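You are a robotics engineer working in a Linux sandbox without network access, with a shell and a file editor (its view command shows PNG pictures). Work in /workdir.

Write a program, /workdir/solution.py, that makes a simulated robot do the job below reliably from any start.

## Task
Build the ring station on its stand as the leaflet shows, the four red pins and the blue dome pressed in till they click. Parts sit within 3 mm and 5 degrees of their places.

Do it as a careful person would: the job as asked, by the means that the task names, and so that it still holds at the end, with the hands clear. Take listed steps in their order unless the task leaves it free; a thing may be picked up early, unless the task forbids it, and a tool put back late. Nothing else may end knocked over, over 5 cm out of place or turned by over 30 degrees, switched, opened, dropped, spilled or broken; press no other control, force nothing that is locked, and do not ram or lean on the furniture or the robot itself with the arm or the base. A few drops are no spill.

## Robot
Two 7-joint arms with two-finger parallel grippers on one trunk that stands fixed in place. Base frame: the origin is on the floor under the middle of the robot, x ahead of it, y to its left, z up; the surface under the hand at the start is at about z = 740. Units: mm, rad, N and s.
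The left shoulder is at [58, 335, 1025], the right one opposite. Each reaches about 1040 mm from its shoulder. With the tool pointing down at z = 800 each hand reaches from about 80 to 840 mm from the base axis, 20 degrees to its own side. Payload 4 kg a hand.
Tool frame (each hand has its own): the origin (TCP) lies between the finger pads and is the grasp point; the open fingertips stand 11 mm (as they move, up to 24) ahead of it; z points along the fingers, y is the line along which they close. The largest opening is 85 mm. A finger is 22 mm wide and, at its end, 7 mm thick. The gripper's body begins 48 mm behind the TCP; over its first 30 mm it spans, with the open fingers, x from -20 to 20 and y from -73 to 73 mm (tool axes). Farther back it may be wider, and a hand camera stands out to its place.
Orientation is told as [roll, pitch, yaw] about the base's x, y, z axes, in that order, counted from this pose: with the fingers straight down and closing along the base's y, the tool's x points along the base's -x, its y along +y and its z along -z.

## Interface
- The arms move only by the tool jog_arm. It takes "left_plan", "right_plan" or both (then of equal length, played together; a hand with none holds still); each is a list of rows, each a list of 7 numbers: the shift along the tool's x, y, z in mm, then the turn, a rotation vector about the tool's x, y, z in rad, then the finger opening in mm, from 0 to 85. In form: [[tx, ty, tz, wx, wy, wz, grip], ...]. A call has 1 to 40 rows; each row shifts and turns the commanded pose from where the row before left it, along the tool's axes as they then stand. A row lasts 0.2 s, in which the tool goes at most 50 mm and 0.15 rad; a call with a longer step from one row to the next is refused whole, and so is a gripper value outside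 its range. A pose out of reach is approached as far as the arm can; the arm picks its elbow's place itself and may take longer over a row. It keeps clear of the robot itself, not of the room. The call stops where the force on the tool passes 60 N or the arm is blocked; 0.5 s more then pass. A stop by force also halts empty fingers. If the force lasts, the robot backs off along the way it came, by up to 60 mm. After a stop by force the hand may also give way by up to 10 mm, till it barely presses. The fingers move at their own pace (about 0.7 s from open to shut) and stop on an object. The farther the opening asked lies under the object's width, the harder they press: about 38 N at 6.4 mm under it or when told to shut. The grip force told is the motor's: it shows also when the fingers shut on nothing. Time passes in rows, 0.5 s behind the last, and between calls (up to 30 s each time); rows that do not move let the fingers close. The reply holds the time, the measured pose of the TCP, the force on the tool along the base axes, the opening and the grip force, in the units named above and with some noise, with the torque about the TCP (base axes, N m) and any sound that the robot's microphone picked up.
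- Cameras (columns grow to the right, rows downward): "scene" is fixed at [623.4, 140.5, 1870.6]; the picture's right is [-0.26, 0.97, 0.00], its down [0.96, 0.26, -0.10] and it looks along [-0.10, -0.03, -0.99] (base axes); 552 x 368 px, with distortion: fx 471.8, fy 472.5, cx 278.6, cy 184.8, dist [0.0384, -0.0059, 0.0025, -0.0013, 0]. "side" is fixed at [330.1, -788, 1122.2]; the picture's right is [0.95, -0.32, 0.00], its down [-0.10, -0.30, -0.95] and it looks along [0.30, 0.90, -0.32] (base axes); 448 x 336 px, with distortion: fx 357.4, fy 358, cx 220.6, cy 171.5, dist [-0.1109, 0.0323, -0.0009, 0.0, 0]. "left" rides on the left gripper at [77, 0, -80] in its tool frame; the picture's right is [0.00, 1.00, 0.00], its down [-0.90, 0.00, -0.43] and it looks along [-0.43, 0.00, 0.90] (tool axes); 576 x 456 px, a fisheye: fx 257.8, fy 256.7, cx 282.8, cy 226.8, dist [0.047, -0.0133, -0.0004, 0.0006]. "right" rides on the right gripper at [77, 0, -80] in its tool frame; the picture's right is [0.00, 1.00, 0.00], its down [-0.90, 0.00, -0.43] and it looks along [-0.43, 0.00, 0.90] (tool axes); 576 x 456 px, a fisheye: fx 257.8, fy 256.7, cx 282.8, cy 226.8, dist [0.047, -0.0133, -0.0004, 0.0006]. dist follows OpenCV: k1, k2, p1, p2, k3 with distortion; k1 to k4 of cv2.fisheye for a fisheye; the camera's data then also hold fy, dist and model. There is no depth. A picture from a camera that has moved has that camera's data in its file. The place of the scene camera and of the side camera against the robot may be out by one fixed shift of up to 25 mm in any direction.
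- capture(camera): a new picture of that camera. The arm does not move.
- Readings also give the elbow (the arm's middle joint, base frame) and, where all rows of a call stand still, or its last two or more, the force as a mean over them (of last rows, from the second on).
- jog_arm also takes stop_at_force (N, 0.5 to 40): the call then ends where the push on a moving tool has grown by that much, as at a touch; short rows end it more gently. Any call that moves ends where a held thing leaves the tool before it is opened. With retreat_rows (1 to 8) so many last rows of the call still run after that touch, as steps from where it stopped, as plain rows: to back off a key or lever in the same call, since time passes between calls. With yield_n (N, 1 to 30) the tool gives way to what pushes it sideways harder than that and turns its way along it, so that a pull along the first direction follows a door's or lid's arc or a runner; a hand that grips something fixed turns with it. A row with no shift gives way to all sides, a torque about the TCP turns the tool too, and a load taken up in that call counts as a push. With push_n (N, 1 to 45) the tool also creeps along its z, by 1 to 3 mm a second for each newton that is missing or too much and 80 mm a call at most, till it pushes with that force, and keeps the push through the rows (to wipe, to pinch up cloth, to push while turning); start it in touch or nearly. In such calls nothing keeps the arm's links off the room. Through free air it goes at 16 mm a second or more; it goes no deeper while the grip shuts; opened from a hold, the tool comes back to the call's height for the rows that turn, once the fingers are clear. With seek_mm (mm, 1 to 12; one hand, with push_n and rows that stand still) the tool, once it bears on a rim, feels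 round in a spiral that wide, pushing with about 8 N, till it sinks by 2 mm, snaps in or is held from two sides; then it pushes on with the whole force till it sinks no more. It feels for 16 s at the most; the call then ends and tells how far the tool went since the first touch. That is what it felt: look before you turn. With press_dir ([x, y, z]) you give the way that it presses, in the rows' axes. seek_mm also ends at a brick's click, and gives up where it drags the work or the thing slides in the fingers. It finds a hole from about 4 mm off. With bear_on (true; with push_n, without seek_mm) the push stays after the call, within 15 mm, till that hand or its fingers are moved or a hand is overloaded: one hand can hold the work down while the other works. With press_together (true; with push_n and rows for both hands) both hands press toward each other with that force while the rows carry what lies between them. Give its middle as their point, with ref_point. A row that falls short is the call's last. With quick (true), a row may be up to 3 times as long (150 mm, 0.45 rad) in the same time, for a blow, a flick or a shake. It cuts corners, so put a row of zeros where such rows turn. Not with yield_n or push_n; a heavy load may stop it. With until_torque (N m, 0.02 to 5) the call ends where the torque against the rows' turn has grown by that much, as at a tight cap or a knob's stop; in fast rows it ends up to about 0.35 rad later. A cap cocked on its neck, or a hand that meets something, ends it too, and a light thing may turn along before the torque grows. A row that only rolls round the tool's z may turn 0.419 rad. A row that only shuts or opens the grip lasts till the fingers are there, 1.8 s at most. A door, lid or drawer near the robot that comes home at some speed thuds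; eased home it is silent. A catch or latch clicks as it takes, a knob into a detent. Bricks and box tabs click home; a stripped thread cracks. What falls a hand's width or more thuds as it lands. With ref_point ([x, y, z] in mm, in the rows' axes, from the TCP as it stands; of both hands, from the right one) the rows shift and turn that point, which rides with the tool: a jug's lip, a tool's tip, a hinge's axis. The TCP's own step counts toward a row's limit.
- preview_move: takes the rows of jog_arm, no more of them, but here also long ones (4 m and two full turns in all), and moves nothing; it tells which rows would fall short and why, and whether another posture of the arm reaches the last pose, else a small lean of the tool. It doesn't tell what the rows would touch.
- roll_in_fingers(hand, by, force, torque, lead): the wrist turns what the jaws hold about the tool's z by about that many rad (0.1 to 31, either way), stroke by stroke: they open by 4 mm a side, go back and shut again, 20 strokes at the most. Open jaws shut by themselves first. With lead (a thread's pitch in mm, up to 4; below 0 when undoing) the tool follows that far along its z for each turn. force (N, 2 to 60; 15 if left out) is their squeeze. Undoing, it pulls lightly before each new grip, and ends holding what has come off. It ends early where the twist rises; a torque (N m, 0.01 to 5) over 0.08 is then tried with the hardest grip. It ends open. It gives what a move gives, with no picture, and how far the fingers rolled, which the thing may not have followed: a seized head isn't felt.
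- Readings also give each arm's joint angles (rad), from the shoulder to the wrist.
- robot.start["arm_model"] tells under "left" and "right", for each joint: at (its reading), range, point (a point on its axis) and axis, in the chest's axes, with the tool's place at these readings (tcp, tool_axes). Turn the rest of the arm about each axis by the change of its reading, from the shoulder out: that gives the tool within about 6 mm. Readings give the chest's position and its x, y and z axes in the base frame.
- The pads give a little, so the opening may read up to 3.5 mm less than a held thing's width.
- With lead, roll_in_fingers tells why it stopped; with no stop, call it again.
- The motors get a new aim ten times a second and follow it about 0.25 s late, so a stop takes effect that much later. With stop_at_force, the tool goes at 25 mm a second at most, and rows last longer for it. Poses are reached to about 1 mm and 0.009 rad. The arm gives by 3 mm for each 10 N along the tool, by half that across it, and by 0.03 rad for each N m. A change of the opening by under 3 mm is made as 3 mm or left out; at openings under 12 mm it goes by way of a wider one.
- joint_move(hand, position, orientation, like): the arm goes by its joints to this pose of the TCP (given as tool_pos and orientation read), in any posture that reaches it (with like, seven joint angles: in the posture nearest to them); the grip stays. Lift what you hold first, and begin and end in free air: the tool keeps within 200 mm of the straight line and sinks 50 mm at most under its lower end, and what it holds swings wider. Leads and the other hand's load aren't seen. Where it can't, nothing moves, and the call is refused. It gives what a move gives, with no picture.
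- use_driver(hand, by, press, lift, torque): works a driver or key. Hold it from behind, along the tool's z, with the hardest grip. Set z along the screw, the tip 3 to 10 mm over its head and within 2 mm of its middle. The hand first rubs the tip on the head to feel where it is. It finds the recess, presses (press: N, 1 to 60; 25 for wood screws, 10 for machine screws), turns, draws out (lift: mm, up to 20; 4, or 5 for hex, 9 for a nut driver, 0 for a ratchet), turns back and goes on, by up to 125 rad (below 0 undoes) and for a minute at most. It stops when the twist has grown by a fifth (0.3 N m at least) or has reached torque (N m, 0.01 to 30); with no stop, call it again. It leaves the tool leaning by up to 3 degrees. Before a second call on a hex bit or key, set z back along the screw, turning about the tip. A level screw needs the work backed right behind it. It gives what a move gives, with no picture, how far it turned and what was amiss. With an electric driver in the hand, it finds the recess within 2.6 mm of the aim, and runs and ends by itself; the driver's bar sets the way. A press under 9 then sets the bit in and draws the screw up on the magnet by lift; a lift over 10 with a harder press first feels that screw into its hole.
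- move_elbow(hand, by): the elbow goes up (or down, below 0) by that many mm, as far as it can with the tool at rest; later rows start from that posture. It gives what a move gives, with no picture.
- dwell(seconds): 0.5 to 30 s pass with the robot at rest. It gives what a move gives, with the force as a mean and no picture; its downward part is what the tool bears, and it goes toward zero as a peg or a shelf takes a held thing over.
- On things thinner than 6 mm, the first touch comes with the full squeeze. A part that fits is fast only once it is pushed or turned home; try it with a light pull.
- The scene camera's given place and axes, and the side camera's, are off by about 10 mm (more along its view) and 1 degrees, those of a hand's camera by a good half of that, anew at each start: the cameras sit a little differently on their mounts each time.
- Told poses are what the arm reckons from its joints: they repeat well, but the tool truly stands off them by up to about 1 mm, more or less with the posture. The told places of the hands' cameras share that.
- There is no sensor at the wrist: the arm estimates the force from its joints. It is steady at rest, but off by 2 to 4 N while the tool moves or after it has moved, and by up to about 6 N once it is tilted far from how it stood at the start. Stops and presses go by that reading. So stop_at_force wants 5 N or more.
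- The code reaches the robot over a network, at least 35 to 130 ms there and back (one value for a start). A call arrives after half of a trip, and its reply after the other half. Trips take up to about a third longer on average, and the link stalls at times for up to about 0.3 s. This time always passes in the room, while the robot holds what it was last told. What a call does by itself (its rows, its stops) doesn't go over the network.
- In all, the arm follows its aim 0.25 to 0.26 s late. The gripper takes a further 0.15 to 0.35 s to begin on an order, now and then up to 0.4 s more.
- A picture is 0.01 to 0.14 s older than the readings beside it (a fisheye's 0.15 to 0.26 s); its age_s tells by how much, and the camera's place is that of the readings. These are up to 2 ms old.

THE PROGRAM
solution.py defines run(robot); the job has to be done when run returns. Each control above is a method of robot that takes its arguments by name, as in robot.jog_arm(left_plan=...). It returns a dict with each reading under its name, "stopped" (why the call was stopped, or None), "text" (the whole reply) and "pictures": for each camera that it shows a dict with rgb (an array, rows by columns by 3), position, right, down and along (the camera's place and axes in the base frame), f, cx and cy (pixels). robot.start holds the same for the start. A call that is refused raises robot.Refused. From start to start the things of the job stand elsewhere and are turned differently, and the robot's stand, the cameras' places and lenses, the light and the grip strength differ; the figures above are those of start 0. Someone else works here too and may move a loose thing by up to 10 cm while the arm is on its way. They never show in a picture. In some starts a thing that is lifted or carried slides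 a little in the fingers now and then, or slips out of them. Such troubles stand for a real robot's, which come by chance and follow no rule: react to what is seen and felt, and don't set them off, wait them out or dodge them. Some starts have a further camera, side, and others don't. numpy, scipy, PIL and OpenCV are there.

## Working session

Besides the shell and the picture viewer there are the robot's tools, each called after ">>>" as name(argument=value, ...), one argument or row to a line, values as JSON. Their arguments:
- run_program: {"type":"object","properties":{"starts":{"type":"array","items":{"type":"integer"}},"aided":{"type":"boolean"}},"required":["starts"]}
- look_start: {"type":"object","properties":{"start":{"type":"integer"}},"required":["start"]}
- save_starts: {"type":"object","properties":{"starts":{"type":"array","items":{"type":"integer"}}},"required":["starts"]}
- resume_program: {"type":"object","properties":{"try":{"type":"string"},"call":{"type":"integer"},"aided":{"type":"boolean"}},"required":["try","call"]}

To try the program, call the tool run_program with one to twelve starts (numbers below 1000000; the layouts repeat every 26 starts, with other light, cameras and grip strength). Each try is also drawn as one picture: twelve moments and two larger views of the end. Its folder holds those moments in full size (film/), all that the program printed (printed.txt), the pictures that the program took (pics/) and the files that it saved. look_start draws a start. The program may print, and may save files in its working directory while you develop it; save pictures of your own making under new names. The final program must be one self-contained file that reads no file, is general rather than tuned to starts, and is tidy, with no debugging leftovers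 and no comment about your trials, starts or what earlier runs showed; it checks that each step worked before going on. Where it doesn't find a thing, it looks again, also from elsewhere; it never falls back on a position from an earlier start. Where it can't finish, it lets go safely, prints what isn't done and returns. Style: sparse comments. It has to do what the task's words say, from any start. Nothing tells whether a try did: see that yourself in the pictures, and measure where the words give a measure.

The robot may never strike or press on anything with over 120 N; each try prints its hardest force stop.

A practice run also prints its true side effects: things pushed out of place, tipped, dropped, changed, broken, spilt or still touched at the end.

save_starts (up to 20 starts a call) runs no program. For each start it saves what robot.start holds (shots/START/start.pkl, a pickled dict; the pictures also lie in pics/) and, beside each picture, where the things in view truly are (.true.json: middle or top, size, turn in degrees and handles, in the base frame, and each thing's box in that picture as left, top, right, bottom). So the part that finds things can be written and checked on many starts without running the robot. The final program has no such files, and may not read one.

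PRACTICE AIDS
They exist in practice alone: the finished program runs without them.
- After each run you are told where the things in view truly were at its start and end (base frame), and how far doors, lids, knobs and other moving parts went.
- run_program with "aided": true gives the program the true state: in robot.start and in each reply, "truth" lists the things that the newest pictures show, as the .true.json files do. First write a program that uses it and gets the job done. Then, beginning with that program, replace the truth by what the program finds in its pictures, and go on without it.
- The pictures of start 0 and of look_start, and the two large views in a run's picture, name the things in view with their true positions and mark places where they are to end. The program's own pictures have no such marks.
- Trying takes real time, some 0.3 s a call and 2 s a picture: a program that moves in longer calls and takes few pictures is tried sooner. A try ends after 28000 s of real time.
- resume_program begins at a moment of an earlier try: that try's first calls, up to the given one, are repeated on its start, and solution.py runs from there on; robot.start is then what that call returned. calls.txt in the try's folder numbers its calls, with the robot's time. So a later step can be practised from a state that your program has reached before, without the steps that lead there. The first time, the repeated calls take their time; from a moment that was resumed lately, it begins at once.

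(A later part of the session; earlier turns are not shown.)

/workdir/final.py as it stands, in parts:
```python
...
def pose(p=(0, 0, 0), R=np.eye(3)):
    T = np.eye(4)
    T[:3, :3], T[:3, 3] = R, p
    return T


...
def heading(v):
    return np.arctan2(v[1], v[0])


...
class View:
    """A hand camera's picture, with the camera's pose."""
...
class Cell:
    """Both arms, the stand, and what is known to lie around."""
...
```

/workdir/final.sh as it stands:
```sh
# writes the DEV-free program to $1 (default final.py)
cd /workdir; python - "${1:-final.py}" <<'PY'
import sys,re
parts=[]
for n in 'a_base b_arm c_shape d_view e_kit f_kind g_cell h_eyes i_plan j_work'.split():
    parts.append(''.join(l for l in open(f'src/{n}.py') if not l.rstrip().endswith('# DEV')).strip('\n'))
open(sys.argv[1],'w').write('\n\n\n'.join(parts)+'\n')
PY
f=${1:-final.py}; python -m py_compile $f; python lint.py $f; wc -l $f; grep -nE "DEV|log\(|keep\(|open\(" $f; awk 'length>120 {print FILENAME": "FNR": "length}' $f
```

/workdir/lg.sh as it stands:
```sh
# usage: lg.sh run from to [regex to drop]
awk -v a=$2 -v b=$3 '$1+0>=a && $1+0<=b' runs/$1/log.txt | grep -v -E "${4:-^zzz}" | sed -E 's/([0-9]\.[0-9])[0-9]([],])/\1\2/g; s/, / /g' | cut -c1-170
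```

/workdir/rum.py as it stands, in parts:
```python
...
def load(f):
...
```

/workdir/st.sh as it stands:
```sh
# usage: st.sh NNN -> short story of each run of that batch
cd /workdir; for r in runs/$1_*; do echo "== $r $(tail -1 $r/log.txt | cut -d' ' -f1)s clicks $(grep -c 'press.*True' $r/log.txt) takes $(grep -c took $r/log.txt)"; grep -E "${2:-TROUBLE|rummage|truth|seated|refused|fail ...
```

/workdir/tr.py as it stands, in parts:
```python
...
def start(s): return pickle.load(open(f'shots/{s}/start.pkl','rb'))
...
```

```bash
cd /workdir; export OMP_NUM_THREADS=1; sh final.sh final.py >/dev/null; python - <<'E'
import pickle,glob,json,numpy as np,types
from final import *
np.set_printoptions(precision=2,suppress=True,linewidth=200)
none=[];errs=[]
for f in sorted(glob.glob('shots/*/start.pkl'),key=lambda f:int(f.split('/')[1])):
    s=pickle.load(open(f,'rb')); n=int(f.split('/')[1])
    for side in ('left','right'):
        q=np.array(s[side+'_joint angles'])
        if q[1]<0.15 or q[5]<1 or abs(q[2])>1.55 or abs(s[side+'_elbow'][1])>530 or abs(s[side+'_tool_pos'][1])>520: print(n, n%26, side, q, s[side+'_elbow'], s[side+'_tool_pos'])
    if n>=1000:
        c=Cell(types.SimpleNamespace(start=s))
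        fits=[fit for fit in map(c.find_stand,[View(s['pictures'][a]) for a in('left','right')]) if fit]
        if not fits: none.append(n)
        else:
            b=max(fits,key=score_of); p=b.pose[:3,3]; errs.append((n,*p,heading(b.pose[:3,0]),b.score))
errs=np.array(errs); print('no stand in start pictures',none)
print(errs[:,3].min(),errs[:,3].max(),np.abs(errs[:,4]).max(),errs[:,5].min())
print(np.abs((errs[:,1]-623+25)%50-25).max(), np.abs((errs[:,2]+25)%50-25).max())
E
```

```text
10 10 right [ 0.02  0.47  0.78  1.37 -0.32  1.44 -2.39] [252.9, -333.8, 1398.8] [485.3, -541.0, 1043.9]
14 14 right [ 0.01  0.46  0.78  1.36 -0.32  1.45 -2.38] [251.9, -336.2, 1399.0] [482.6, -546.6, 1048.8]
17 17 right [-0.13  0.46  0.68  1.4  -0.28  1.38 -2.33] [245.9, -361.9, 1401.1] [463.7, -581.1, 1031.5]
20 20 right [-0.08  0.45  0.66  1.39 -0.28  1.4  -2.4 ] [244.9, -352.1, 1402.0] [478.1, -556.1, 1036.6]
171 15 left [ 2.42 -0.8   1.43  1.54  0.8   1.69  2.22] [289.0, 518.1, 1323.0] [474.1, 266.8, 1055.4]
1010 22 left [-0.81  0.69 -1.64  1.53  0.69  1.64  2.36] [232.1, 530.0, 1353.0] [450.4, 304.9, 1070.9]
1013 25 left [ 2.16 -0.72  1.31  1.57  0.7   1.74  2.35] [219.9, 552.0, 1344.9] [434.0, 328.3, 1092.5]
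1028 14 left [ 0.06  0.6   0.8   1.3  -0.42  1.41 -2.43] [303.1, 324.0, 1369.1] [540.6, 522.2, 1006.5]
1033 19 right [-0.71  0.08  0.14  1.62 -0.01  1.44 -2.29] [83.0, -357.1, 1444.0] [294.5, -585.9, 1093.3]
1034 20 right [-0.13  0.44  0.57  1.41 -0.24  1.35 -2.43] [240.9, -361.0, 1403.0] [477.6, -556.4, 1024.7]
1058 18 left [ 2.44 -0.76  1.45  1.48  0.77  1.72  2.25] [286.1, 506.3, 1333.0] [477.3, 260.2, 1074.2]
2008 6 left [ 2.33 -0.74  1.37  1.49  0.74  1.76  2.29] [259.9, 524.9, 1340.1] [458.8, 290.4, 1094.5]
2022 20 right [-0.23  0.41  0.42  1.35 -0.17  1.41 -2.49] [224.0, -374.9, 1409.7] [475.6, -557.3, 1049.3]
2024 22 left [ 2.12 -0.74  1.3   1.64  0.71  1.7   2.35] [213.8, 562.1, 1340.0] [428.9, 334.7, 1074.8]
2038 10 left [-0.92  0.61 -1.62  1.52  0.61  1.64  2.48] [192.0, 524.1, 1374.0] [434.7, 325.4, 1089.8]
2060 6 left [ 2.14 -0.74  1.35  1.68  0.72  1.64  2.33] [219.1, 558.9, 1339.8] [432.9, 328.9, 1056.8]
2066 12 left [ 2.41 -0.8   1.43  1.55  0.8   1.68  2.21] [288.9, 520.1, 1323.0] [472.8, 268.4, 1053.2]
2077 23 right [-0.61  0.1   0.1   1.71 -0.01  1.33 -2.42] [91.2, -359.0, 1443.1] [325.8, -554.0, 1059.5]
no stand in start pictures [1041, 2016, 2024]
746.5178232222105 779.3158099233427 0.01988890724758189 0.460919507126755
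14.349944344899654 14.404720432316736
```

>>> run_program(
  starts=[171,1058,2060,2024,1041,2016,1033,1028,2038,2077],
)

```text
start 171: the program ran to its end; ended at 1043 s after 609 calls; force stops 0; side effects: none; picture: runs/040_start171/film.png
truly, at the start (base frame, mm): grey curved beam middle [577.0, 251.0, 755.0], turned 125.0 degrees; white curved beam middle [460.0, -75.0, 753.0], turned -64.0 degrees; grey curved beam middle [472.0, 217.0, 754.0], turned -84.0 degrees; white curved beam middle [557.0, -250.0, 756.0], turned -135.0 degrees; grey curved beam middle [667.0, 191.0, 755.0], turned -89.0 degrees; white curved beam middle [667.0, -193.0, 756.0], turned -89.0 degrees; grey curved beam middle [731.0, 194.0, 755.0], turned -93.0 degrees; white curved beam middle [735.0, -176.0, 756.0], turned -73.0 degrees; spoke cross middle [720.0, 431.0, 755.0], turned -73.0 degrees; striped drum middle [503.0, 375.0, 762.0], turned -81.0 degrees; red pin middle [548.0, -143.0, 756.0], turned 65.0 degrees; red pin middle [522.0, -378.0, 756.0], turned 124.0 degrees; red pin middle [790.0, -375.0, 747.0], turned -20.0 degrees; red pin middle [451.0, -267.0, 747.0], turned 111.0 degrees; blue dome middle [684.0, -403.0, 760.0], turned 150.0 degrees; ring stand middle [623.0, 0.0, 788.0], turned -90.0 degrees
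truly, at the end (base frame, mm): grey curved beam middle [576.0, -49.0, 787.0], turned 134.0 degrees; white curved beam middle [626.0, 69.0, 801.0], turned -1.0 degrees; grey curved beam middle [673.0, -50.0, 787.0], turned -135.0 degrees; white curved beam middle [624.0, -70.0, 801.0], turned 179.0 degrees; grey curved beam middle [675.0, 48.0, 787.0], turned -46.0 degrees; white curved beam middle [695.0, -1.0, 801.0], turned -91.0 degrees; grey curved beam middle [576.0, 49.0, 787.0], turned 45.0 degrees; white curved beam middle [556.0, 0.0, 801.0], turned 89.0 degrees; spoke cross middle [625.0, -1.0, 788.0], turned 179.0 degrees; striped drum middle [626.0, -1.0, 807.0], turned -105.0 degrees; red pin middle [692.0, 43.0, 796.0], turned -17.0 degrees; red pin middle [669.0, -67.0, 796.0], turned -109.0 degrees; red pin middle [581.0, 66.0, 796.0], turned -22.0 degrees; red pin middle [558.0, -45.0, 796.0], turned 63.0 degrees; blue dome middle [625.0, -1.0, 831.0], turned -97.0 degrees

start 1058: the program ran to its end; ended at 1020 s after 628 calls; force stops 0; side effects: none; picture: runs/040_start1058/film.png
truly, at the start (base frame, mm): grey curved beam middle [468.0, 301.0, 752.0], turned 86.0 degrees; white curved beam middle [474.0, -247.0, 756.0], turned 32.0 degrees; grey curved beam middle [494.0, 24.0, 755.0], turned 92.0 degrees; white curved beam middle [603.0, -190.0, 756.0], turned -92.0 degrees; grey curved beam middle [667.0, 191.0, 755.0], turned -89.0 degrees; white curved beam middle [737.0, -221.0, 756.0], turned 93.0 degrees; grey curved beam middle [731.0, 193.0, 755.0], turned -93.0 degrees; white curved beam middle [907.0, -343.0, 747.0], turned 125.0 degrees; spoke cross middle [723.0, 356.0, 756.0], turned 80.0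 degrees; striped drum middle [526.0, 167.0, 762.0], turned 170.0 degrees; red pin middle [761.0, 19.0, 756.0], turned 116.0 degrees; red pin middle [638.0, -299.0, 756.0], turned 167.0 degrees; red pin middle [485.0, -350.0, 756.0], turned -32.0 degrees; red pin middle [611.0, -354.0, 756.0], turned 97.0 degrees; blue dome middle [731.0, -462.0, 751.0], turned 3.0 degrees; project board middle [628.0, 0.0, 762.0], turned -90.0 degrees
truly, at the end (base frame, mm): grey curved beam middle [671.0, -49.0, 787.0], turned -135.0 degrees; white curved beam middle [552.0, 0.0, 801.0], turned 90.0 degrees; grey curved beam middle [573.0, -49.0, 787.0], turned 135.0 degrees; white curved beam middle [622.0, 70.0, 801.0], turned 0.0 degrees; grey curved beam middle [671.0, 49.0, 787.0], turned -45.0 degrees; white curved beam middle [622.0, -69.0, 801.0], turned 180.0 degrees; grey curved beam middle [573.0, 49.0, 787.0], turned 45.0 degrees; white curved beam middle [691.0, 0.0, 801.0], turned -90.0 degrees; spoke cross middle [622.0, 0.0, 788.0], turned 0.0 degrees; striped drum middle [622.0, 0.0, 807.0], turned 171.0 degrees; red pin middle [555.0, -45.0, 796.0], turned 125.0 degrees; red pin middle [577.0, 66.0, 796.0], turned -117.0 degrees; red pin middle [688.0, 45.0, 796.0], turned -136.0 degrees; red pin middle [666.0, -66.0, 796.0], turned -109.0 degrees; blue dome middle [622.0, 0.0, 831.0], turned 28.0 degrees

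start 2060: the program ran to its end; ended at 946 s after 555 calls; force stops 0; side effects: none; picture: runs/040_start2060/film.png
truly, at the start (base frame, mm): grey curved beam middle [486.0, 311.0, 755.0], turned -2.0 degrees; white curved beam middle [608.0, -365.0, 756.0], turned 85.0 degrees; grey curved beam middle [456.0, 113.0, 751.0], turned 64.0 degrees; white curved beam middle [414.0, -116.0, 747.0], turned -111.0 degrees; grey curved beam middle [635.0, 225.0, 755.0], turned -103.0 degrees; white curved beam middle [667.0, -143.0, 756.0], turned -89.0 degrees; grey curved beam middle [731.0, 243.0, 755.0], turned -93.0 degrees; white curved beam middle [851.0, -241.0, 747.0], turned -178.0 degrees; spoke cross middle [699.0, 505.0, 753.0], turned -149.0 degrees; striped drum middle [543.0, 464.0, 762.0], turned 93.0 degrees; red pin middle [670.0, -361.0, 756.0], turned 41.0 degrees; red pin middle [825.0, -411.0, 747.0], turned -35.0 degrees; red pin middle [530.0, -187.0, 756.0], turned -156.0 degrees; red pin middle [744.0, -376.0, 756.0], turned -104.0 degrees; blue dome middle [540.0, -279.0, 760.0], turned -110.0 degrees; ring stand middle [623.0, 50.0, 788.0], turned -90.0 degrees
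truly, at the end (base frame, mm): grey curved beam middle [672.0, 98.0, 787.0], turned -45.0 degrees; white curved beam middle [553.0, 49.0, 801.0], turned 90.0 degrees; grey curved beam middle [672.0, 0.0, 787.0], turned -135.0 degrees; white curved beam middle [623.0, -21.0, 801.0], turned 180.0 degrees; grey curved beam middle [574.0, 0.0, 787.0], turned 135.0 degrees; white curved beam middle [623.0, 118.0, 801.0], turned 0.0 degrees; grey curved beam middle [574.0, 98.0, 787.0], turned 45.0 degrees; white curved beam middle [692.0, 49.0, 801.0], turned -90.0 degrees; spoke cross middle [623.0, 49.0, 788.0], turned -180.0 degrees; striped drum middle [623.0, 49.0, 807.0], turned 47.0 degrees; red pin middle [557.0, 4.0, 796.0], turned -100.0 degrees; red pin middle [689.0, 94.0, 796.0], turned -86.0 degrees; red pin middle [578.0, 115.0, 796.0], turned 47.0 degrees; red pin middle [668.0, -17.0, 796.0], turned 168.0 degrees; blue dome middle [623.0, 49.0, 831.0], turned -60.0 degrees

start 2024: the program ran to its end; ended at 925 s after 577 calls; force stops 0; side effects: none; picture: runs/040_start2024/film.png
truly, at the start (base frame, mm): grey curved beam middle [539.0, 289.0, 755.0], turned -87.0 degrees; white curved beam middle [465.0, -173.0, 754.0], turned -76.0 degrees; grey curved beam middle [603.0, 294.0, 755.0], turned -92.0 degrees; white curved beam middle [603.0, -90.0, 756.0], turned -92.0 degrees; grey curved beam middle [667.0, 291.0, 755.0], turned -89.0 degrees; white curved beam middle [542.0, -183.0, 756.0], turned 87.0 degrees; grey curved beam middle [731.0, 293.0, 755.0], turned -93.0 degrees; white curved beam middle [818.0, -223.0, 753.0], turned 12.0 degrees; spoke cross middle [664.0, 510.0, 756.0], turned -148.0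 degrees; striped drum middle [497.0, 400.0, 762.0], turned -72.0 degrees; red pin middle [520.0, -299.0, 756.0], turned 156.0 degrees; red pin middle [755.0, -295.0, 756.0], turned -170.0 degrees; red pin middle [669.0, -332.0, 747.0], turned -81.0 degrees; red pin middle [609.0, -226.0, 756.0], turned 100.0 degrees; blue dome middle [622.0, -316.0, 760.0], turned -115.0 degrees; project board middle [628.0, 100.0, 762.0], turned -90.0 degrees
truly, at the end (base frame, mm): grey curved beam middle [673.0, 149.0, 787.0], turned -45.0 degrees; white curved beam middle [693.0, 100.0, 801.0], turned -90.0 degrees; grey curved beam middle [673.0, 51.0, 787.0], turned -135.0 degrees; white curved beam middle [624.0, 169.0, 801.0], turned 0.0 degrees; grey curved beam middle [575.0, 149.0, 787.0], turned 45.0 degrees; white curved beam middle [624.0, 30.0, 801.0], turned -180.0 degrees; grey curved beam middle [575.0, 51.0, 787.0], turned 135.0 degrees; white curved beam middle [554.0, 100.0, 801.0], turned 90.0 degrees; spoke cross middle [624.0, 100.0, 788.0], turned -179.0 degrees; striped drum middle [624.0, 100.0, 807.0], turned -93.0 degrees; red pin middle [558.0, 55.0, 796.0], turned -53.0 degrees; red pin middle [690.0, 145.0, 796.0], turned -155.0 degrees; red pin middle [669.0, 34.0, 796.0], turned 169.0 degrees; red pin middle [579.0, 166.0, 796.0], turned 49.0 degrees; blue dome middle [624.0, 100.0, 831.0], turned -24.0 degrees

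start 1041: the program ran to its end; ended at 985 s after 590 calls; force stops 0; side effects: none; picture: runs/040_start1041/film.png
truly, at the start (base frame, mm): grey curved beam middle [499.0, 20.0, 753.0], turned 179.0 degrees; white curved beam middle [508.0, -260.0, 754.0], turned 164.0 degrees; grey curved beam middle [508.0, 124.0, 751.0], turned 73.0 degrees; white curved beam middle [485.0, -120.0, 747.0], turned -110.0 degrees; grey curved beam middle [682.0, 348.0, 755.0], turned 87.0 degrees; white curved beam middle [763.0, -521.0, 747.0], turned -176.0 degrees; grey curved beam middle [756.0, 185.0, 755.0], turned -179.0 degrees; white curved beam middle [889.0, -345.0, 747.0], turned 88.0 degrees; spoke cross middle [805.0, 337.0, 756.0], turned -111.0 degrees; striped drum middle [630.0, 158.0, 762.0], turned -120.0 degrees; red pin middle [640.0, -366.0, 756.0], turned -53.0 degrees; red pin middle [536.0, -354.0, 756.0], turned -17.0 degrees; red pin middle [578.0, -386.0, 756.0], turned -17.0 degrees; red pin middle [586.0, -464.0, 753.0], turned -57.0 degrees; blue dome middle [645.0, -320.0, 760.0], turned -76.0 degrees; ring stand middle [673.0, -50.0, 788.0], turned -90.0 degrees
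truly, at the end (base frame, mm): grey curved beam middle [622.0, -1.0, 787.0], turned 44.0 degrees; white curved beam middle [602.0, -50.0, 801.0], turned 90.0 degrees; grey curved beam middle [720.0, -100.0, 787.0], turned -135.0 degrees; white curved beam middle [671.0, 19.0, 801.0], turned 0.0 degrees; grey curved beam middle [720.0, -2.0, 787.0], turned -45.0 degrees; white curved beam middle [671.0, -120.0, 801.0], turned 180.0 degrees; grey curved beam middle [622.0, -100.0, 787.0], turned 135.0 degrees; white curved beam middle [740.0, -51.0, 801.0], turned -90.0 degrees; spoke cross middle [671.0, -51.0, 788.0], turned -90.0 degrees; striped drum middle [671.0, -50.0, 807.0], turned -9.0 degrees; red pin middle [716.0, -117.0, 796.0], turned -92.0 degrees; red pin middle [738.0, -6.0, 796.0], turned -142.0 degrees; red pin middle [605.0, -95.0, 796.0], turned 116.0 degrees; red pin middle [627.0, 16.0, 796.0], turned 121.0 degrees; blue dome middle [671.0, -51.0, 831.0], turned -52.0 degrees

start 2016: the program ran to its end; ended at 959 s after 598 calls; force stops 0; side effects: none; picture: runs/040_start2016/film.png
truly, at the start (base frame, mm): grey curved beam middle [527.0, 327.0, 755.0], turned 176.0 degrees; white curved beam middle [557.0, -160.0, 756.0], turned 87.0 degrees; grey curved beam middle [632.0, 338.0, 755.0], turned 82.0 degrees; white curved beam middle [532.0, 165.0, 756.0], turned 102.0 degrees; grey curved beam middle [548.0, 501.0, 755.0], turned 79.0 degrees; white curved beam middle [708.0, -78.0, 756.0], turned 165.0 degrees; grey curved beam middle [781.0, 293.0, 755.0], turned -93.0 degrees; white curved beam middle [854.0, -217.0, 753.0], turned -36.0 degrees; spoke cross middle [782.0, 497.0, 756.0], turned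 -50.0 degrees; striped drum middle [710.0, 360.0, 762.0], turned -99.0 degrees; red pin middle [492.0, -218.0, 747.0], turned 151.0 degrees; red pin middle [662.0, -231.0, 756.0], turned 108.0 degrees; red pin middle [505.0, -168.0, 747.0], turned -112.0 degrees; red pin middle [635.0, -365.0, 747.0], turned 84.0 degrees; blue dome middle [605.0, -315.0, 760.0], turned 93.0 degrees; ring stand middle [673.0, 100.0, 788.0], turned -90.0 degrees
truly, at the end (base frame, mm): grey curved beam middle [624.0, 148.0, 787.0], turned 45.0 degrees; white curved beam middle [675.0, 30.0, 801.0], turned -179.0 degrees; grey curved beam middle [625.0, 50.0, 787.0], turned 135.0 degrees; white curved beam middle [604.0, 99.0, 801.0], turned 91.0 degrees; grey curved beam middle [723.0, 149.0, 787.0], turned -44.0 degrees; white curved beam middle [743.0, 100.0, 801.0], turned -89.0 degrees; grey curved beam middle [724.0, 51.0, 787.0], turned -134.0 degrees; white curved beam middle [673.0, 169.0, 801.0], turned 0.0 degrees; spoke cross middle [674.0, 99.0, 788.0], turned -89.0 degrees; striped drum middle [674.0, 100.0, 807.0], turned -122.0 degrees; red pin middle [628.0, 165.0, 796.0], turned -24.0 degrees; red pin middle [608.0, 54.0, 796.0], turned -130.0 degrees; red pin middle [719.0, 33.0, 796.0], turned -146.0 degrees; red pin middle [740.0, 145.0, 796.0], turned 94.0 degrees; blue dome middle [674.0, 99.0, 831.0], turned -155.0 degrees

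start 1033: the program ran to its end; ended at 1154 s after 673 calls; force stops 0; side effects: none; picture: runs/040_start1033/film.png
truly, at the start (base frame, mm): grey curved beam middle [412.0, -8.0, 746.0], turned -62.0 degrees; white curved beam middle [667.0, -474.0, 755.0], turned -24.0 degrees; grey curved beam middle [603.0, 144.0, 755.0], turned -92.0 degrees; white curved beam middle [616.0, -303.0, 756.0], turned 91.0 degrees; grey curved beam middle [667.0, 141.0, 755.0], turned -89.0 degrees; white curved beam middle [667.0, -243.0, 756.0], turned -89.0 degrees; grey curved beam middle [731.0, 144.0, 755.0], turned -93.0 degrees; white curved beam middle [731.0, -240.0, 756.0], turned -93.0 degrees; spoke cross middle [744.0, 360.0, 756.0], turned -139.0 degrees; striped drum middle [551.0, 367.0, 762.0], turned -43.0 degrees; red pin middle [492.0, -371.0, 756.0], turned 35.0 degrees; red pin middle [826.0, -311.0, 747.0], turned 26.0 degrees; red pin middle [830.0, -430.0, 747.0], turned -27.0 degrees; red pin middle [779.0, -458.0, 751.0], turned 20.0 degrees; blue dome middle [537.0, -439.0, 760.0], turned -47.0 degrees; ring stand middle [623.0, -50.0, 788.0], turned -90.0 degrees
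truly, at the end (base frame, mm): grey curved beam middle [674.0, -99.0, 787.0], turned -135.0 degrees; white curved beam middle [555.0, -51.0, 801.0], turned 90.0 degrees; grey curved beam middle [673.0, -1.0, 787.0], turned -44.0 degrees; white curved beam middle [624.0, 19.0, 801.0], turned 1.0 degrees; grey curved beam middle [575.0, -2.0, 787.0], turned 46.0 degrees; white curved beam middle [694.0, -50.0, 801.0], turned -89.0 degrees; grey curved beam middle [576.0, -100.0, 787.0], turned 135.0 degrees; white curved beam middle [625.0, -120.0, 801.0], turned -180.0 degrees; spoke cross middle [624.0, -50.0, 788.0], turned 180.0 degrees; striped drum middle [625.0, -51.0, 807.0], turned -91.0 degrees; red pin middle [670.0, -116.0, 796.0], turned 178.0 degrees; red pin middle [559.0, -96.0, 796.0], turned 12.0 degrees; red pin middle [579.0, 16.0, 796.0], turned 163.0 degrees; red pin middle [691.0, -5.0, 796.0], turned 147.0 degrees; blue dome middle [625.0, -50.0, 831.0], turned -2.0 degrees

start 1028: the program ran to its end; ended at 903 s after 567 calls; force stops 0; side effects: none; picture: runs/040_start1028/film.png
truly, at the start (base frame, mm): grey curved beam middle [527.0, 328.0, 755.0], turned 176.0 degrees; white curved beam middle [557.0, -159.0, 756.0], turned 87.0 degrees; grey curved beam middle [631.0, 339.0, 755.0], turned 82.0 degrees; white curved beam middle [532.0, 165.0, 756.0], turned 102.0 degrees; grey curved beam middle [548.0, 501.0, 755.0], turned 79.0 degrees; white curved beam middle [708.0, -78.0, 756.0], turned 165.0 degrees; grey curved beam middle [781.0, 294.0, 755.0], turned -93.0 degrees; white curved beam middle [854.0, -217.0, 753.0], turned -36.0 degrees; spoke cross middle [782.0, 497.0, 756.0], turned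 -50.0 degrees; striped drum middle [710.0, 360.0, 762.0], turned -99.0 degrees; red pin middle [492.0, -218.0, 747.0], turned 151.0 degrees; red pin middle [662.0, -231.0, 756.0], turned 108.0 degrees; red pin middle [505.0, -167.0, 747.0], turned -112.0 degrees; red pin middle [635.0, -364.0, 747.0], turned 84.0 degrees; blue dome middle [605.0, -315.0, 760.0], turned 93.0 degrees
truly, at the end (base frame, mm): grey curved beam middle [624.0, 149.0, 787.0], turned 45.0 degrees; white curved beam middle [673.0, 30.0, 801.0], turned 179.0 degrees; grey curved beam middle [624.0, 51.0, 787.0], turned 135.0 degrees; white curved beam middle [604.0, 100.0, 801.0], turned 90.0 degrees; grey curved beam middle [723.0, 149.0, 787.0], turned -45.0 degrees; white curved beam middle [742.0, 99.0, 801.0], turned -90.0 degrees; grey curved beam middle [722.0, 50.0, 787.0], turned -135.0 degrees; white curved beam middle [674.0, 169.0, 801.0], turned 0.0 degrees; spoke cross middle [673.0, 100.0, 788.0], turned -90.0 degrees; striped drum middle [673.0, 100.0, 807.0], turned -121.0 degrees; red pin middle [629.0, 166.0, 796.0], turned -25.0 degrees; red pin middle [740.0, 144.0, 796.0], turned -179.0 degrees; red pin middle [718.0, 33.0, 796.0], turned -146.0 degrees; red pin middle [607.0, 55.0, 796.0], turned -155.0 degrees; blue dome middle [673.0, 100.0, 831.0], turned -87.0 degrees

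start 2038: the program ran to its end; ended at 874 s after 535 calls; force stops 0; side effects: none; picture: runs/040_start2038/film.png
truly, at the start (base frame, mm): grey curved beam middle [583.0, 571.0, 746.0], turned -155.0 degrees; white curved beam middle [664.0, -99.0, 756.0], turned -85.0 degrees; grey curved beam middle [483.0, 83.0, 755.0], turned -99.0 degrees; white curved beam middle [604.0, -176.0, 756.0], turned 86.0 degrees; grey curved beam middle [667.0, 291.0, 755.0], turned -89.0 degrees; white curved beam middle [806.0, -280.0, 753.0], turned 28.0 degrees; grey curved beam middle [731.0, 293.0, 755.0], turned -93.0 degrees; white curved beam middle [731.0, -91.0, 756.0], turned -93.0 degrees; spoke cross middle [753.0, 511.0, 756.0], turned 107.0 degrees; striped drum middle [538.0, 415.0, 762.0], turned 65.0 degrees; red pin middle [468.0, -225.0, 749.0], turned 31.0 degrees; red pin middle [529.0, -140.0, 756.0], turned -129.0 degrees; red pin middle [495.0, -129.0, 756.0], turned 50.0 degrees; red pin middle [743.0, -180.0, 756.0], turned 89.0 degrees; blue dome middle [541.0, -240.0, 760.0], turned 83.0 degrees; project board middle [628.0, 100.0, 762.0], turned -90.0 degrees
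truly, at the end (base frame, mm): grey curved beam middle [575.0, 51.0, 787.0], turned 135.0 degrees; white curved beam middle [623.0, 31.0, 801.0], turned 180.0 degrees; grey curved beam middle [574.0, 150.0, 787.0], turned 45.0 degrees; white curved beam middle [554.0, 100.0, 801.0], turned 90.0 degrees; grey curved beam middle [673.0, 150.0, 787.0], turned -45.0 degrees; white curved beam middle [623.0, 170.0, 801.0], turned 0.0 degrees; grey curved beam middle [673.0, 52.0, 787.0], turned -135.0 degrees; white curved beam middle [693.0, 101.0, 801.0], turned -90.0 degrees; spoke cross middle [624.0, 100.0, 788.0], turned 90.0 degrees; striped drum middle [623.0, 101.0, 807.0], turned 25.0 degrees; red pin middle [668.0, 34.0, 796.0], turned -47.0 degrees; red pin middle [557.0, 56.0, 796.0], turned -68.0 degrees; red pin middle [690.0, 145.0, 796.0], turned -149.0 degrees; red pin middle [579.0, 167.0, 796.0], turned -154.0 degrees; blue dome middle [624.0, 101.0, 831.0], turned -119.0 degrees

start 2077: the program ran to its end; ended at 938 s after 570 calls; force stops 0; side effects: none; picture: runs/040_start2077/film.png
truly, at the start (base frame, mm): grey curved beam middle [477.0, 105.0, 751.0], turned -172.0 degrees; white curved beam middle [589.0, -95.0, 756.0], turned -87.0 degrees; grey curved beam middle [825.0, 459.0, 755.0], turned -107.0 degrees; white curved beam middle [702.0, -138.0, 756.0], turned -95.0 degrees; grey curved beam middle [704.0, 314.0, 755.0], turned 74.0 degrees; white curved beam middle [502.0, -4.0, 752.0], turned 55.0 degrees; grey curved beam middle [781.0, 294.0, 755.0], turned -93.0 degrees; white curved beam middle [781.0, -90.0, 756.0], turned -93.0 degrees; spoke cross middle [668.0, 490.0, 756.0], turned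 20.0 degrees; striped drum middle [467.0, 237.0, 753.0], turned 73.0 degrees; red pin middle [669.0, -293.0, 756.0], turned -130.0 degrees; red pin middle [764.0, -315.0, 753.0], turned -118.0 degrees; red pin middle [749.0, -333.0, 750.0], turned -93.0 degrees; red pin middle [815.0, 26.0, 756.0], turned 103.0 degrees; blue dome middle [585.0, -265.0, 760.0], turned 171.0 degrees; ring stand middle [673.0, 100.0, 788.0], turned -90.0 degrees
truly, at the end (base frame, mm): grey curved beam middle [623.0, 50.0, 787.0], turned 135.0 degrees; white curved beam middle [672.0, 30.0, 801.0], turned 180.0 degrees; grey curved beam middle [721.0, 50.0, 787.0], turned -135.0 degrees; white curved beam middle [603.0, 100.0, 801.0], turned 90.0 degrees; grey curved beam middle [721.0, 148.0, 787.0], turned -45.0 degrees; white curved beam middle [672.0, 169.0, 801.0], turned -1.0 degrees; grey curved beam middle [623.0, 149.0, 787.0], turned 45.0 degrees; white curved beam middle [741.0, 99.0, 801.0], turned -90.0 degrees; spoke cross middle [672.0, 99.0, 788.0], turned 0.0 degrees; striped drum middle [672.0, 99.0, 807.0], turned 74.0 degrees; red pin middle [628.0, 166.0, 796.0], turned 86.0 degrees; red pin middle [739.0, 144.0, 796.0], turned 147.0 degrees; red pin middle [716.0, 33.0, 796.0], turned -96.0 degrees; red pin middle [605.0, 55.0, 796.0], turned -44.0 degrees; blue dome middle [672.0, 99.0, 831.0], turned -9.0 degrees
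```

```bash
cd /workdir; W=170 sh st.sh 040 "TROUBLE|Traceback|elbow left|travel failed|regroup" | head -70; for d in runs/040_*; do echo $d: $(cat $d/printed.txt | head -5) $(head -4 $d/calls.txt); done
```

```text
== runs/040_start1028 903s clicks 5 takes 17
2 elbow left [-0.1 0.5 0.4 1.2 -0.2 1.3 -2.5] None [0.1 0 0.1 0 0 0]
657 TROUBLE the red pin does not lie as expected
== runs/040_start1033 1154s clicks 5 takes 21
2 elbow left [0 0.2 -0.5 1.4 0.1 1.4 2.6] None [-0.3 -0.2 -0.1 0 0 0]
647 TROUBLE the red pin slipped out of the fingers
789 TROUBLE the red pin does not lie as expected
807 TROUBLE the red pin slipped out of the fingers
919 TROUBLE the red pin slipped out of the fingers
== runs/040_start1041 985s clicks 5 takes 17
2 elbow left [0 0.4 -0.5 1.3 0.2 1.4 2.6] None [-0.1 -0.2 0.1 0 0 0]
== runs/040_start1058 1020s clicks 5 takes 18
3 elbow left [2.8 -0.3 2.5 1.4 0.1 1.4 2.8] None [0.1 -0.2 0.1 0 0 0]
726 TROUBLE the red pin does not lie as expected
736 TROUBLE the red pin does not lie as expected
748 TROUBLE the red pin does not lie as expected
759 TROUBLE the red pin does not lie as expected
== runs/040_start171 1043s clicks 5 takes 18
3 elbow left [2.8 -0.3 2.5 1.5 0.1 1.3 2.8] None [0 0 -0.2 -0 0 -0.2]
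420 TROUBLE the fingers did not get hold of the red pin
== runs/040_start2016 959s clicks 5 takes 17
2 elbow left [0.3 0.3 0.6 1.5 -0.2 1.3 -2.8] None [0.1 0.3 0 0.2 -0 0]
598 TROUBLE the red pin does not lie as expected
== runs/040_start2024 925s clicks 5 takes 18
3 elbow left [2.2 -0.2 2 1.6 0.1 1.4 2.9] None [-0.2 0.2 0.1 0 0 0]
== runs/040_start2038 874s clicks 5 takes 16
4 elbow left [-0.3 0.1 -0.4 1.5 0 1.4 3] None [0.3 -0.1 0.1 -0.2 0 0]
== runs/040_start2060 946s clicks 5 takes 17
3 elbow left [2.2 -0.2 2.1 1.6 0.2 1.3 2.9] None [0.1 -0.1 0.1 0 0 0]
== runs/040_start2077 938s clicks 5 takes 17
2 elbow left [-0.3 0.3 -0.7 1.5 0.2 1.3 2.7] None [0 -0.1 0 -0 -0 0.2]
438 TROUBLE the red pin does not lie as expected
runs/040_start1028: 1 2.0 s move_elbow 2 2.9 s move_elbow 3 5.3 s jog_arm 4 8.0 s jog_arm
runs/040_start1033: 1 1.9 s move_elbow 2 2.8 s move_elbow 3 6.0 s jog_arm 4 19.1 s joint_move
runs/040_start1041: 1 2.4 s move_elbow 2 5.0 s move_elbow 3 14.0 s joint_move 4 15.1 s dwell
runs/040_start1058: 1 3.4 s move_elbow 2 4.9 s move_elbow 3 13.6 s joint_move 4 16.7 s joint_move
runs/040_start171: 1 3.4 s move_elbow 2 4.8 s move_elbow 3 13.6 s joint_move 4 15.8 s jog_arm
runs/040_start2016: 1 1.7 s move_elbow 2 2.6 s move_elbow 3 10.8 s joint_move 4 11.8 s dwell
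runs/040_start2024: 1 2.9 s move_elbow 2 3.7 s move_elbow 3 13.8 s joint_move 4 14.9 s dwell
runs/040_start2038: 1 3.6 s move_elbow 2 4.5 s move_elbow 3 7.6 s joint_move 4 9.8 s jog_arm
runs/040_start2060: 1 2.9 s move_elbow 2 3.8 s move_elbow 3 11.3 s joint_move 4 13.6 s jog_arm
runs/040_start2077: 1 1.6 s move_elbow 2 2.5 s move_elbow 3 5.4 s joint_move 4 18.9 s joint_move
```

```bash
cd /workdir; sh lg.sh 040_start1058 690 800 "step|stand|miss|hand" | cut -c1-200 | head -50
```

```text
718  press right [0.0 0.0 -1.0] True -0.03 16.5
721 plan red pin right cost 6.39 g 45 from [762.2 19.4 776.9] [0.2 0.1 -0.9] 16.97 to [409.5 -5.5 767.8] [0.3 -0.1 -0.9] tilt 0.0
726 TROUBLE the red pin does not lie as expected
731 plan red pin right cost 2.72 g 9 from [746.1 5.1 780.3] [0.2 0.4 -0.8] 21.75 to [545.5 -26.7 833.5] [0.4 -0.7 -0.5] tilt 1.57
736 TROUBLE the red pin does not lie as expected
741 plan red pin right cost 7.59 g 5 from [748.3 5.0 781.0] [0.0 0.3 -0.9] 25.75 to [400.0 10.0 767.9] [-0.0 -0.3 -0.9] tilt 0.0
748 TROUBLE the red pin does not lie as expected
753 plan red pin right cost 7.85 g 9 from [747.5 4.5 781.2] [0.2 0.4 -0.8] 21.75 to [541.1 -59.5 833.5] [0.5 0.5 -0.5] tilt 1.57
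759 TROUBLE the red pin does not lie as expected
765 plan red pin left cost 8.97 g 45 from [761.9 24.6 778.9] [0.3 -0.0 -0.9] 16.97 to [409.5 5.5 767.8] [0.3 0.1 -0.9] tilt 0.0
781  feel 8 [0.7 0.4 0.3] [1.0 1.0 1.3] False
783  took [-1.6 1.6 -3.0] opening 4.8 [0.8 -1.6 0.9]
795  feel 8 [-0.1 0.1 -0.7] [-0.4 -0.7 4.9] False
```

```bash
cd /workdir; grep -E "found red pin|rummage" runs/040_start1058/log.txt | cut -c1-150; ls runs/040_start1058 | grep -E "pick_7[2-8]"; python - <<'E'
import cv2,glob,numpy as np
fs=sorted(f for f in glob.glob('runs/040_start1058/k*_pick_7[2-8]*.jpg'))
c=[cv2.resize(cv2.imread(f)[250:650,400:760],None,fx=1.1,fy=1.1) for f in fs][:6]
while len(c)<6: c.append(c[0]*0)
cv2.imwrite('v/p1058.png',np.vstack([np.hstack(c[:3]),np.hstack(c[3:])]))
E
```

```text
112 found red pin [604.44, -354.8, 756.21] 0.01
112 found red pin [640.68, -292.7, 756.74] 0.0
112 found red pin [482.34, -357.12, 755.75] 0.01
112 found red pin [753.94, 16.13, 755.18] 0.02
649 rummage red pin [(np.float64(0.72), [400.0, -2.0, 747.0]), (np.float64(0.71), [400.0, -2.0, 747.0]), (np.float64(0.71), [400.0, -2.0, 747.0])]
649 found red pin [399.84, -1.94, 746.17] 0.0
824 rummage red pin [(np.float64(0.72), [406.0, -4.0, 746.0]), (np.float64(0.72), [406.0, -4.0, 746.0]), (np.float64(0.72), [406.0, -4.0, 746.0])]
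824 found red pin [405.61, -4.07, 746.17] 0.0
k050_pick_726.jpg
k051_pick_736.jpg
k052_pick_748.jpg
k053_pick_759.jpg
k054_pick_778.jpg
```

View /workdir/v/p1058.png

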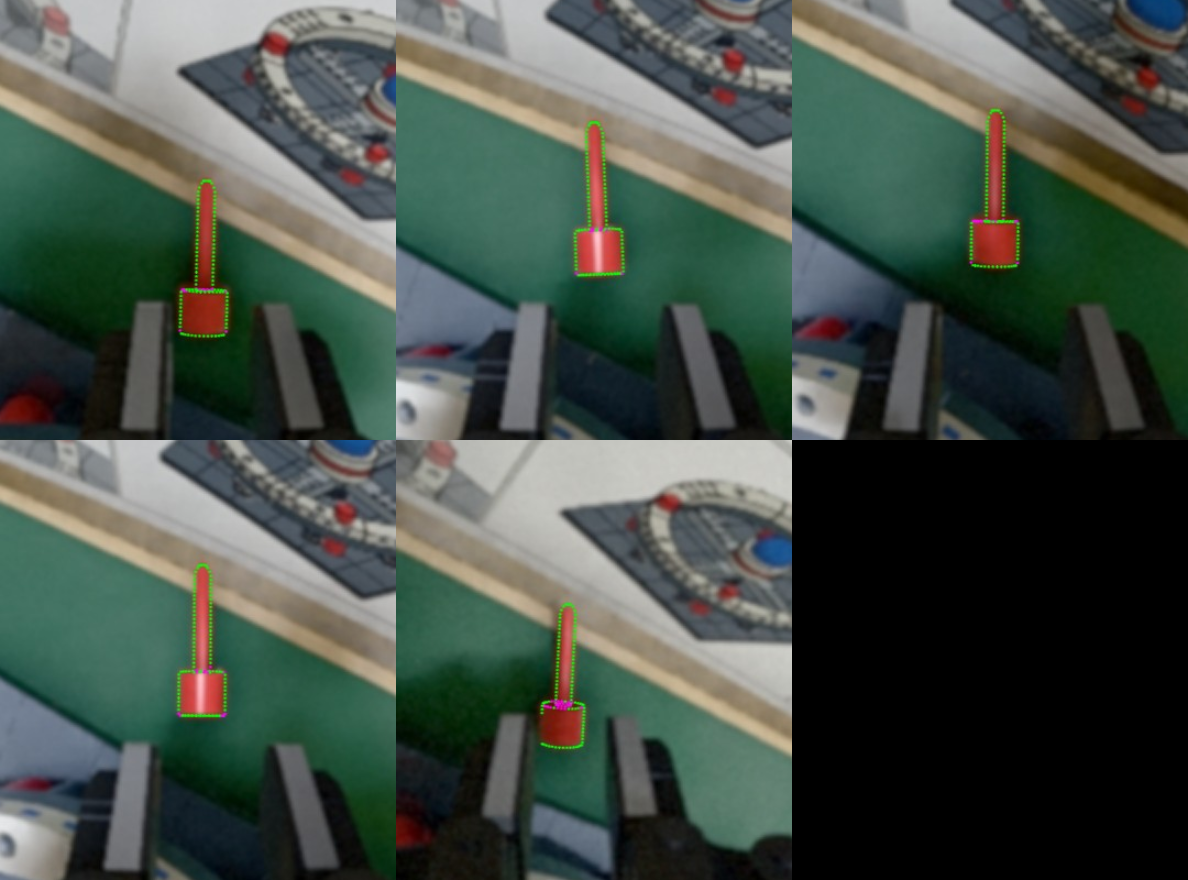

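```bash
cd /workdir; rm -rf src_bak_ctx7; cp -r src src_bak_ctx7; sh final.sh solution.py; cp solution.py final_v3.py; md5sum solution.py; grep -nE "DEV|open\(|pickle|json|[^.]log\(|keep\(|truth|traceback" solution.py; awk 'length>120' solution.py | wc -l; diff runs/031_start171/solution.py solution.py; sed -n '/^class Builder/,$p' solution.py | tail -62
```

```text
once: ['run']
unused shifted_poses {'row'}
1990 solution.py
430:        red, green, blue = np.log(sample(self.rgb, pixels) + 8).T
c71725734dc02aa8ccf2781c96f3ecbd  solution.py
0
2a3
> import contextlib
130,134c131,133
<     def solve(self, T, swivel):
<         q = np.array([0, 0.8, swivel, 1.2, 0, 1.1, 0])
<         q[0] = heading(carry(T, self.wrist) - self.shoulder) * self.axis[0, 2]
<         now, J = self.forward(q)
<         q[6] = offset(now, T)[3:] @ J[3:, 6]
---
>     def solve(self, T, q):
>         """Joint angles for T near to q, with the same twist of the upper arm."""
>         q = q.copy()
151c150,153
<         q = self.solve(T, 0)
---
>         q = np.array([heading(carry(T, self.wrist) - self.shoulder) * self.axis[0, 2], 0.8, 0, 1.2, 0, 1.1, 0])
>         now, J = self.forward(q)
>         q[6] = offset(now, T)[3:] @ J[3:, 6]
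>         q = self.solve(T, q)
238a241,246
>     def raise_elbow(self):
>         """With the elbow high, a change of posture does not sweep it out toward a wall."""
>         with contextlib.suppress(self.robot.Refused):
>             self.read(self.robot.move_elbow(hand=self.side, by=150))
>         self.aim = self.at.copy()
> 
1016c1024
<             start, goal = arm.chain.solve(near, arm.q[2]), arm.chain.posture(far, 0.06)
---
>             start, goal = arm.chain.solve(near, arm.q), arm.chain.posture(far, 0.06)
1019c1027
<             start[6] = arm.q[6] + wrap(start[6] - arm.q[6])
---
>             start = arm.q + wrap(start - arm.q)
1369c1377
<     def survey(self):
---
>     def survey(self, retries=2):
1371d1378
<         self.locate_stand()
1373,1376c1380,1392
<         for arm in self.arms[::-1]:
<             self.make_way(arm)
<             views += self.calibrate(arm) + self.sweep(arm, SURVEY_POINTS)
<         self.take_stock(views)
---
>         try:
>             for arm in self.arms:
>                 arm.raise_elbow()
>             self.locate_stand()
>             for arm in self.arms[::-1]:
>                 self.make_way(arm)
>                 views += self.calibrate(arm) + self.sweep(arm, SURVEY_POINTS)
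>         except Trouble:
>             if not retries:
>                 raise
>             self.survey(retries - 1)
>         else:
>             self.take_stock(views)
                self.set_down(end, True)

    def advance(self, kind, again):
        """One move toward having all parts of this kind in place."""
        if self.gone or self.missing(kind) and (again > 3 or not any(part.kind is kind for part in self.loose)):
            self.search(kind, again)
            self.count_seated(kind)
        unpressed = [part for part in self.placed if not part.fast]
        if unpressed:
            self.press(unpressed[0])
        elif self.vacant(kind):
            pick, end = self.plan(kind)
            self.snags.update([pick.arm, pick.grasp, pick.site.part])
            self.take(pick)
            if end.site.place is not None:
                self.install(end)
            else:
                self.set_down(end, pick.grasp.makeshift)

    def lacking(self):
        """A kind for each part that is not yet in place, in the order of the steps."""
        return [kind for kind in self.kinds
                for _ in range(kind.count - sum(part.kind is kind and part.fast for part in self.placed))]

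    def build(self):
        self.survey()
        fewest, tries, trouble = len(self.lacking()), 0, None
        while self.lacking():
            before = self.lacking()
            if tries > TRIES_PER_PART:
                raise trouble or Trouble(f"the {before[0].name} could not be brought to its place")
            try:
                if trouble:
                    self.recover()
                trouble = None
                self.advance(before[0], tries)
            except Trouble as mishap:
                trouble = mishap
            tries += 1
            if self.lacking() != before:
                self.snags.clear()
            if len(self.lacking()) < fewest:
                fewest, tries = len(self.lacking()), 0

    def withdraw(self):
        """Lays down whatever is held and takes the hands out of the way."""
        for step in (self.recover, *(functools.partial(self.park, arm) for arm in self.arms)):
            try:
                step()
            except Trouble as trouble:
                print("while clearing the hands:", trouble)


def run(robot):
    builder = Builder(robot)
    try:
        builder.build()
    except Exception as trouble:  # Whatever the cause, the hands are still to be freed and cleared.
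        left = [f"{count} x {kind.name}" for kind, count in collections.Counter(builder.lacking()).items()]
        print(f"Stopped ({type(trouble).__name__}: {trouble}). Not in place: {', '.join(left)}.")
    if builder.bench is not None:
        builder.withdraw()
```

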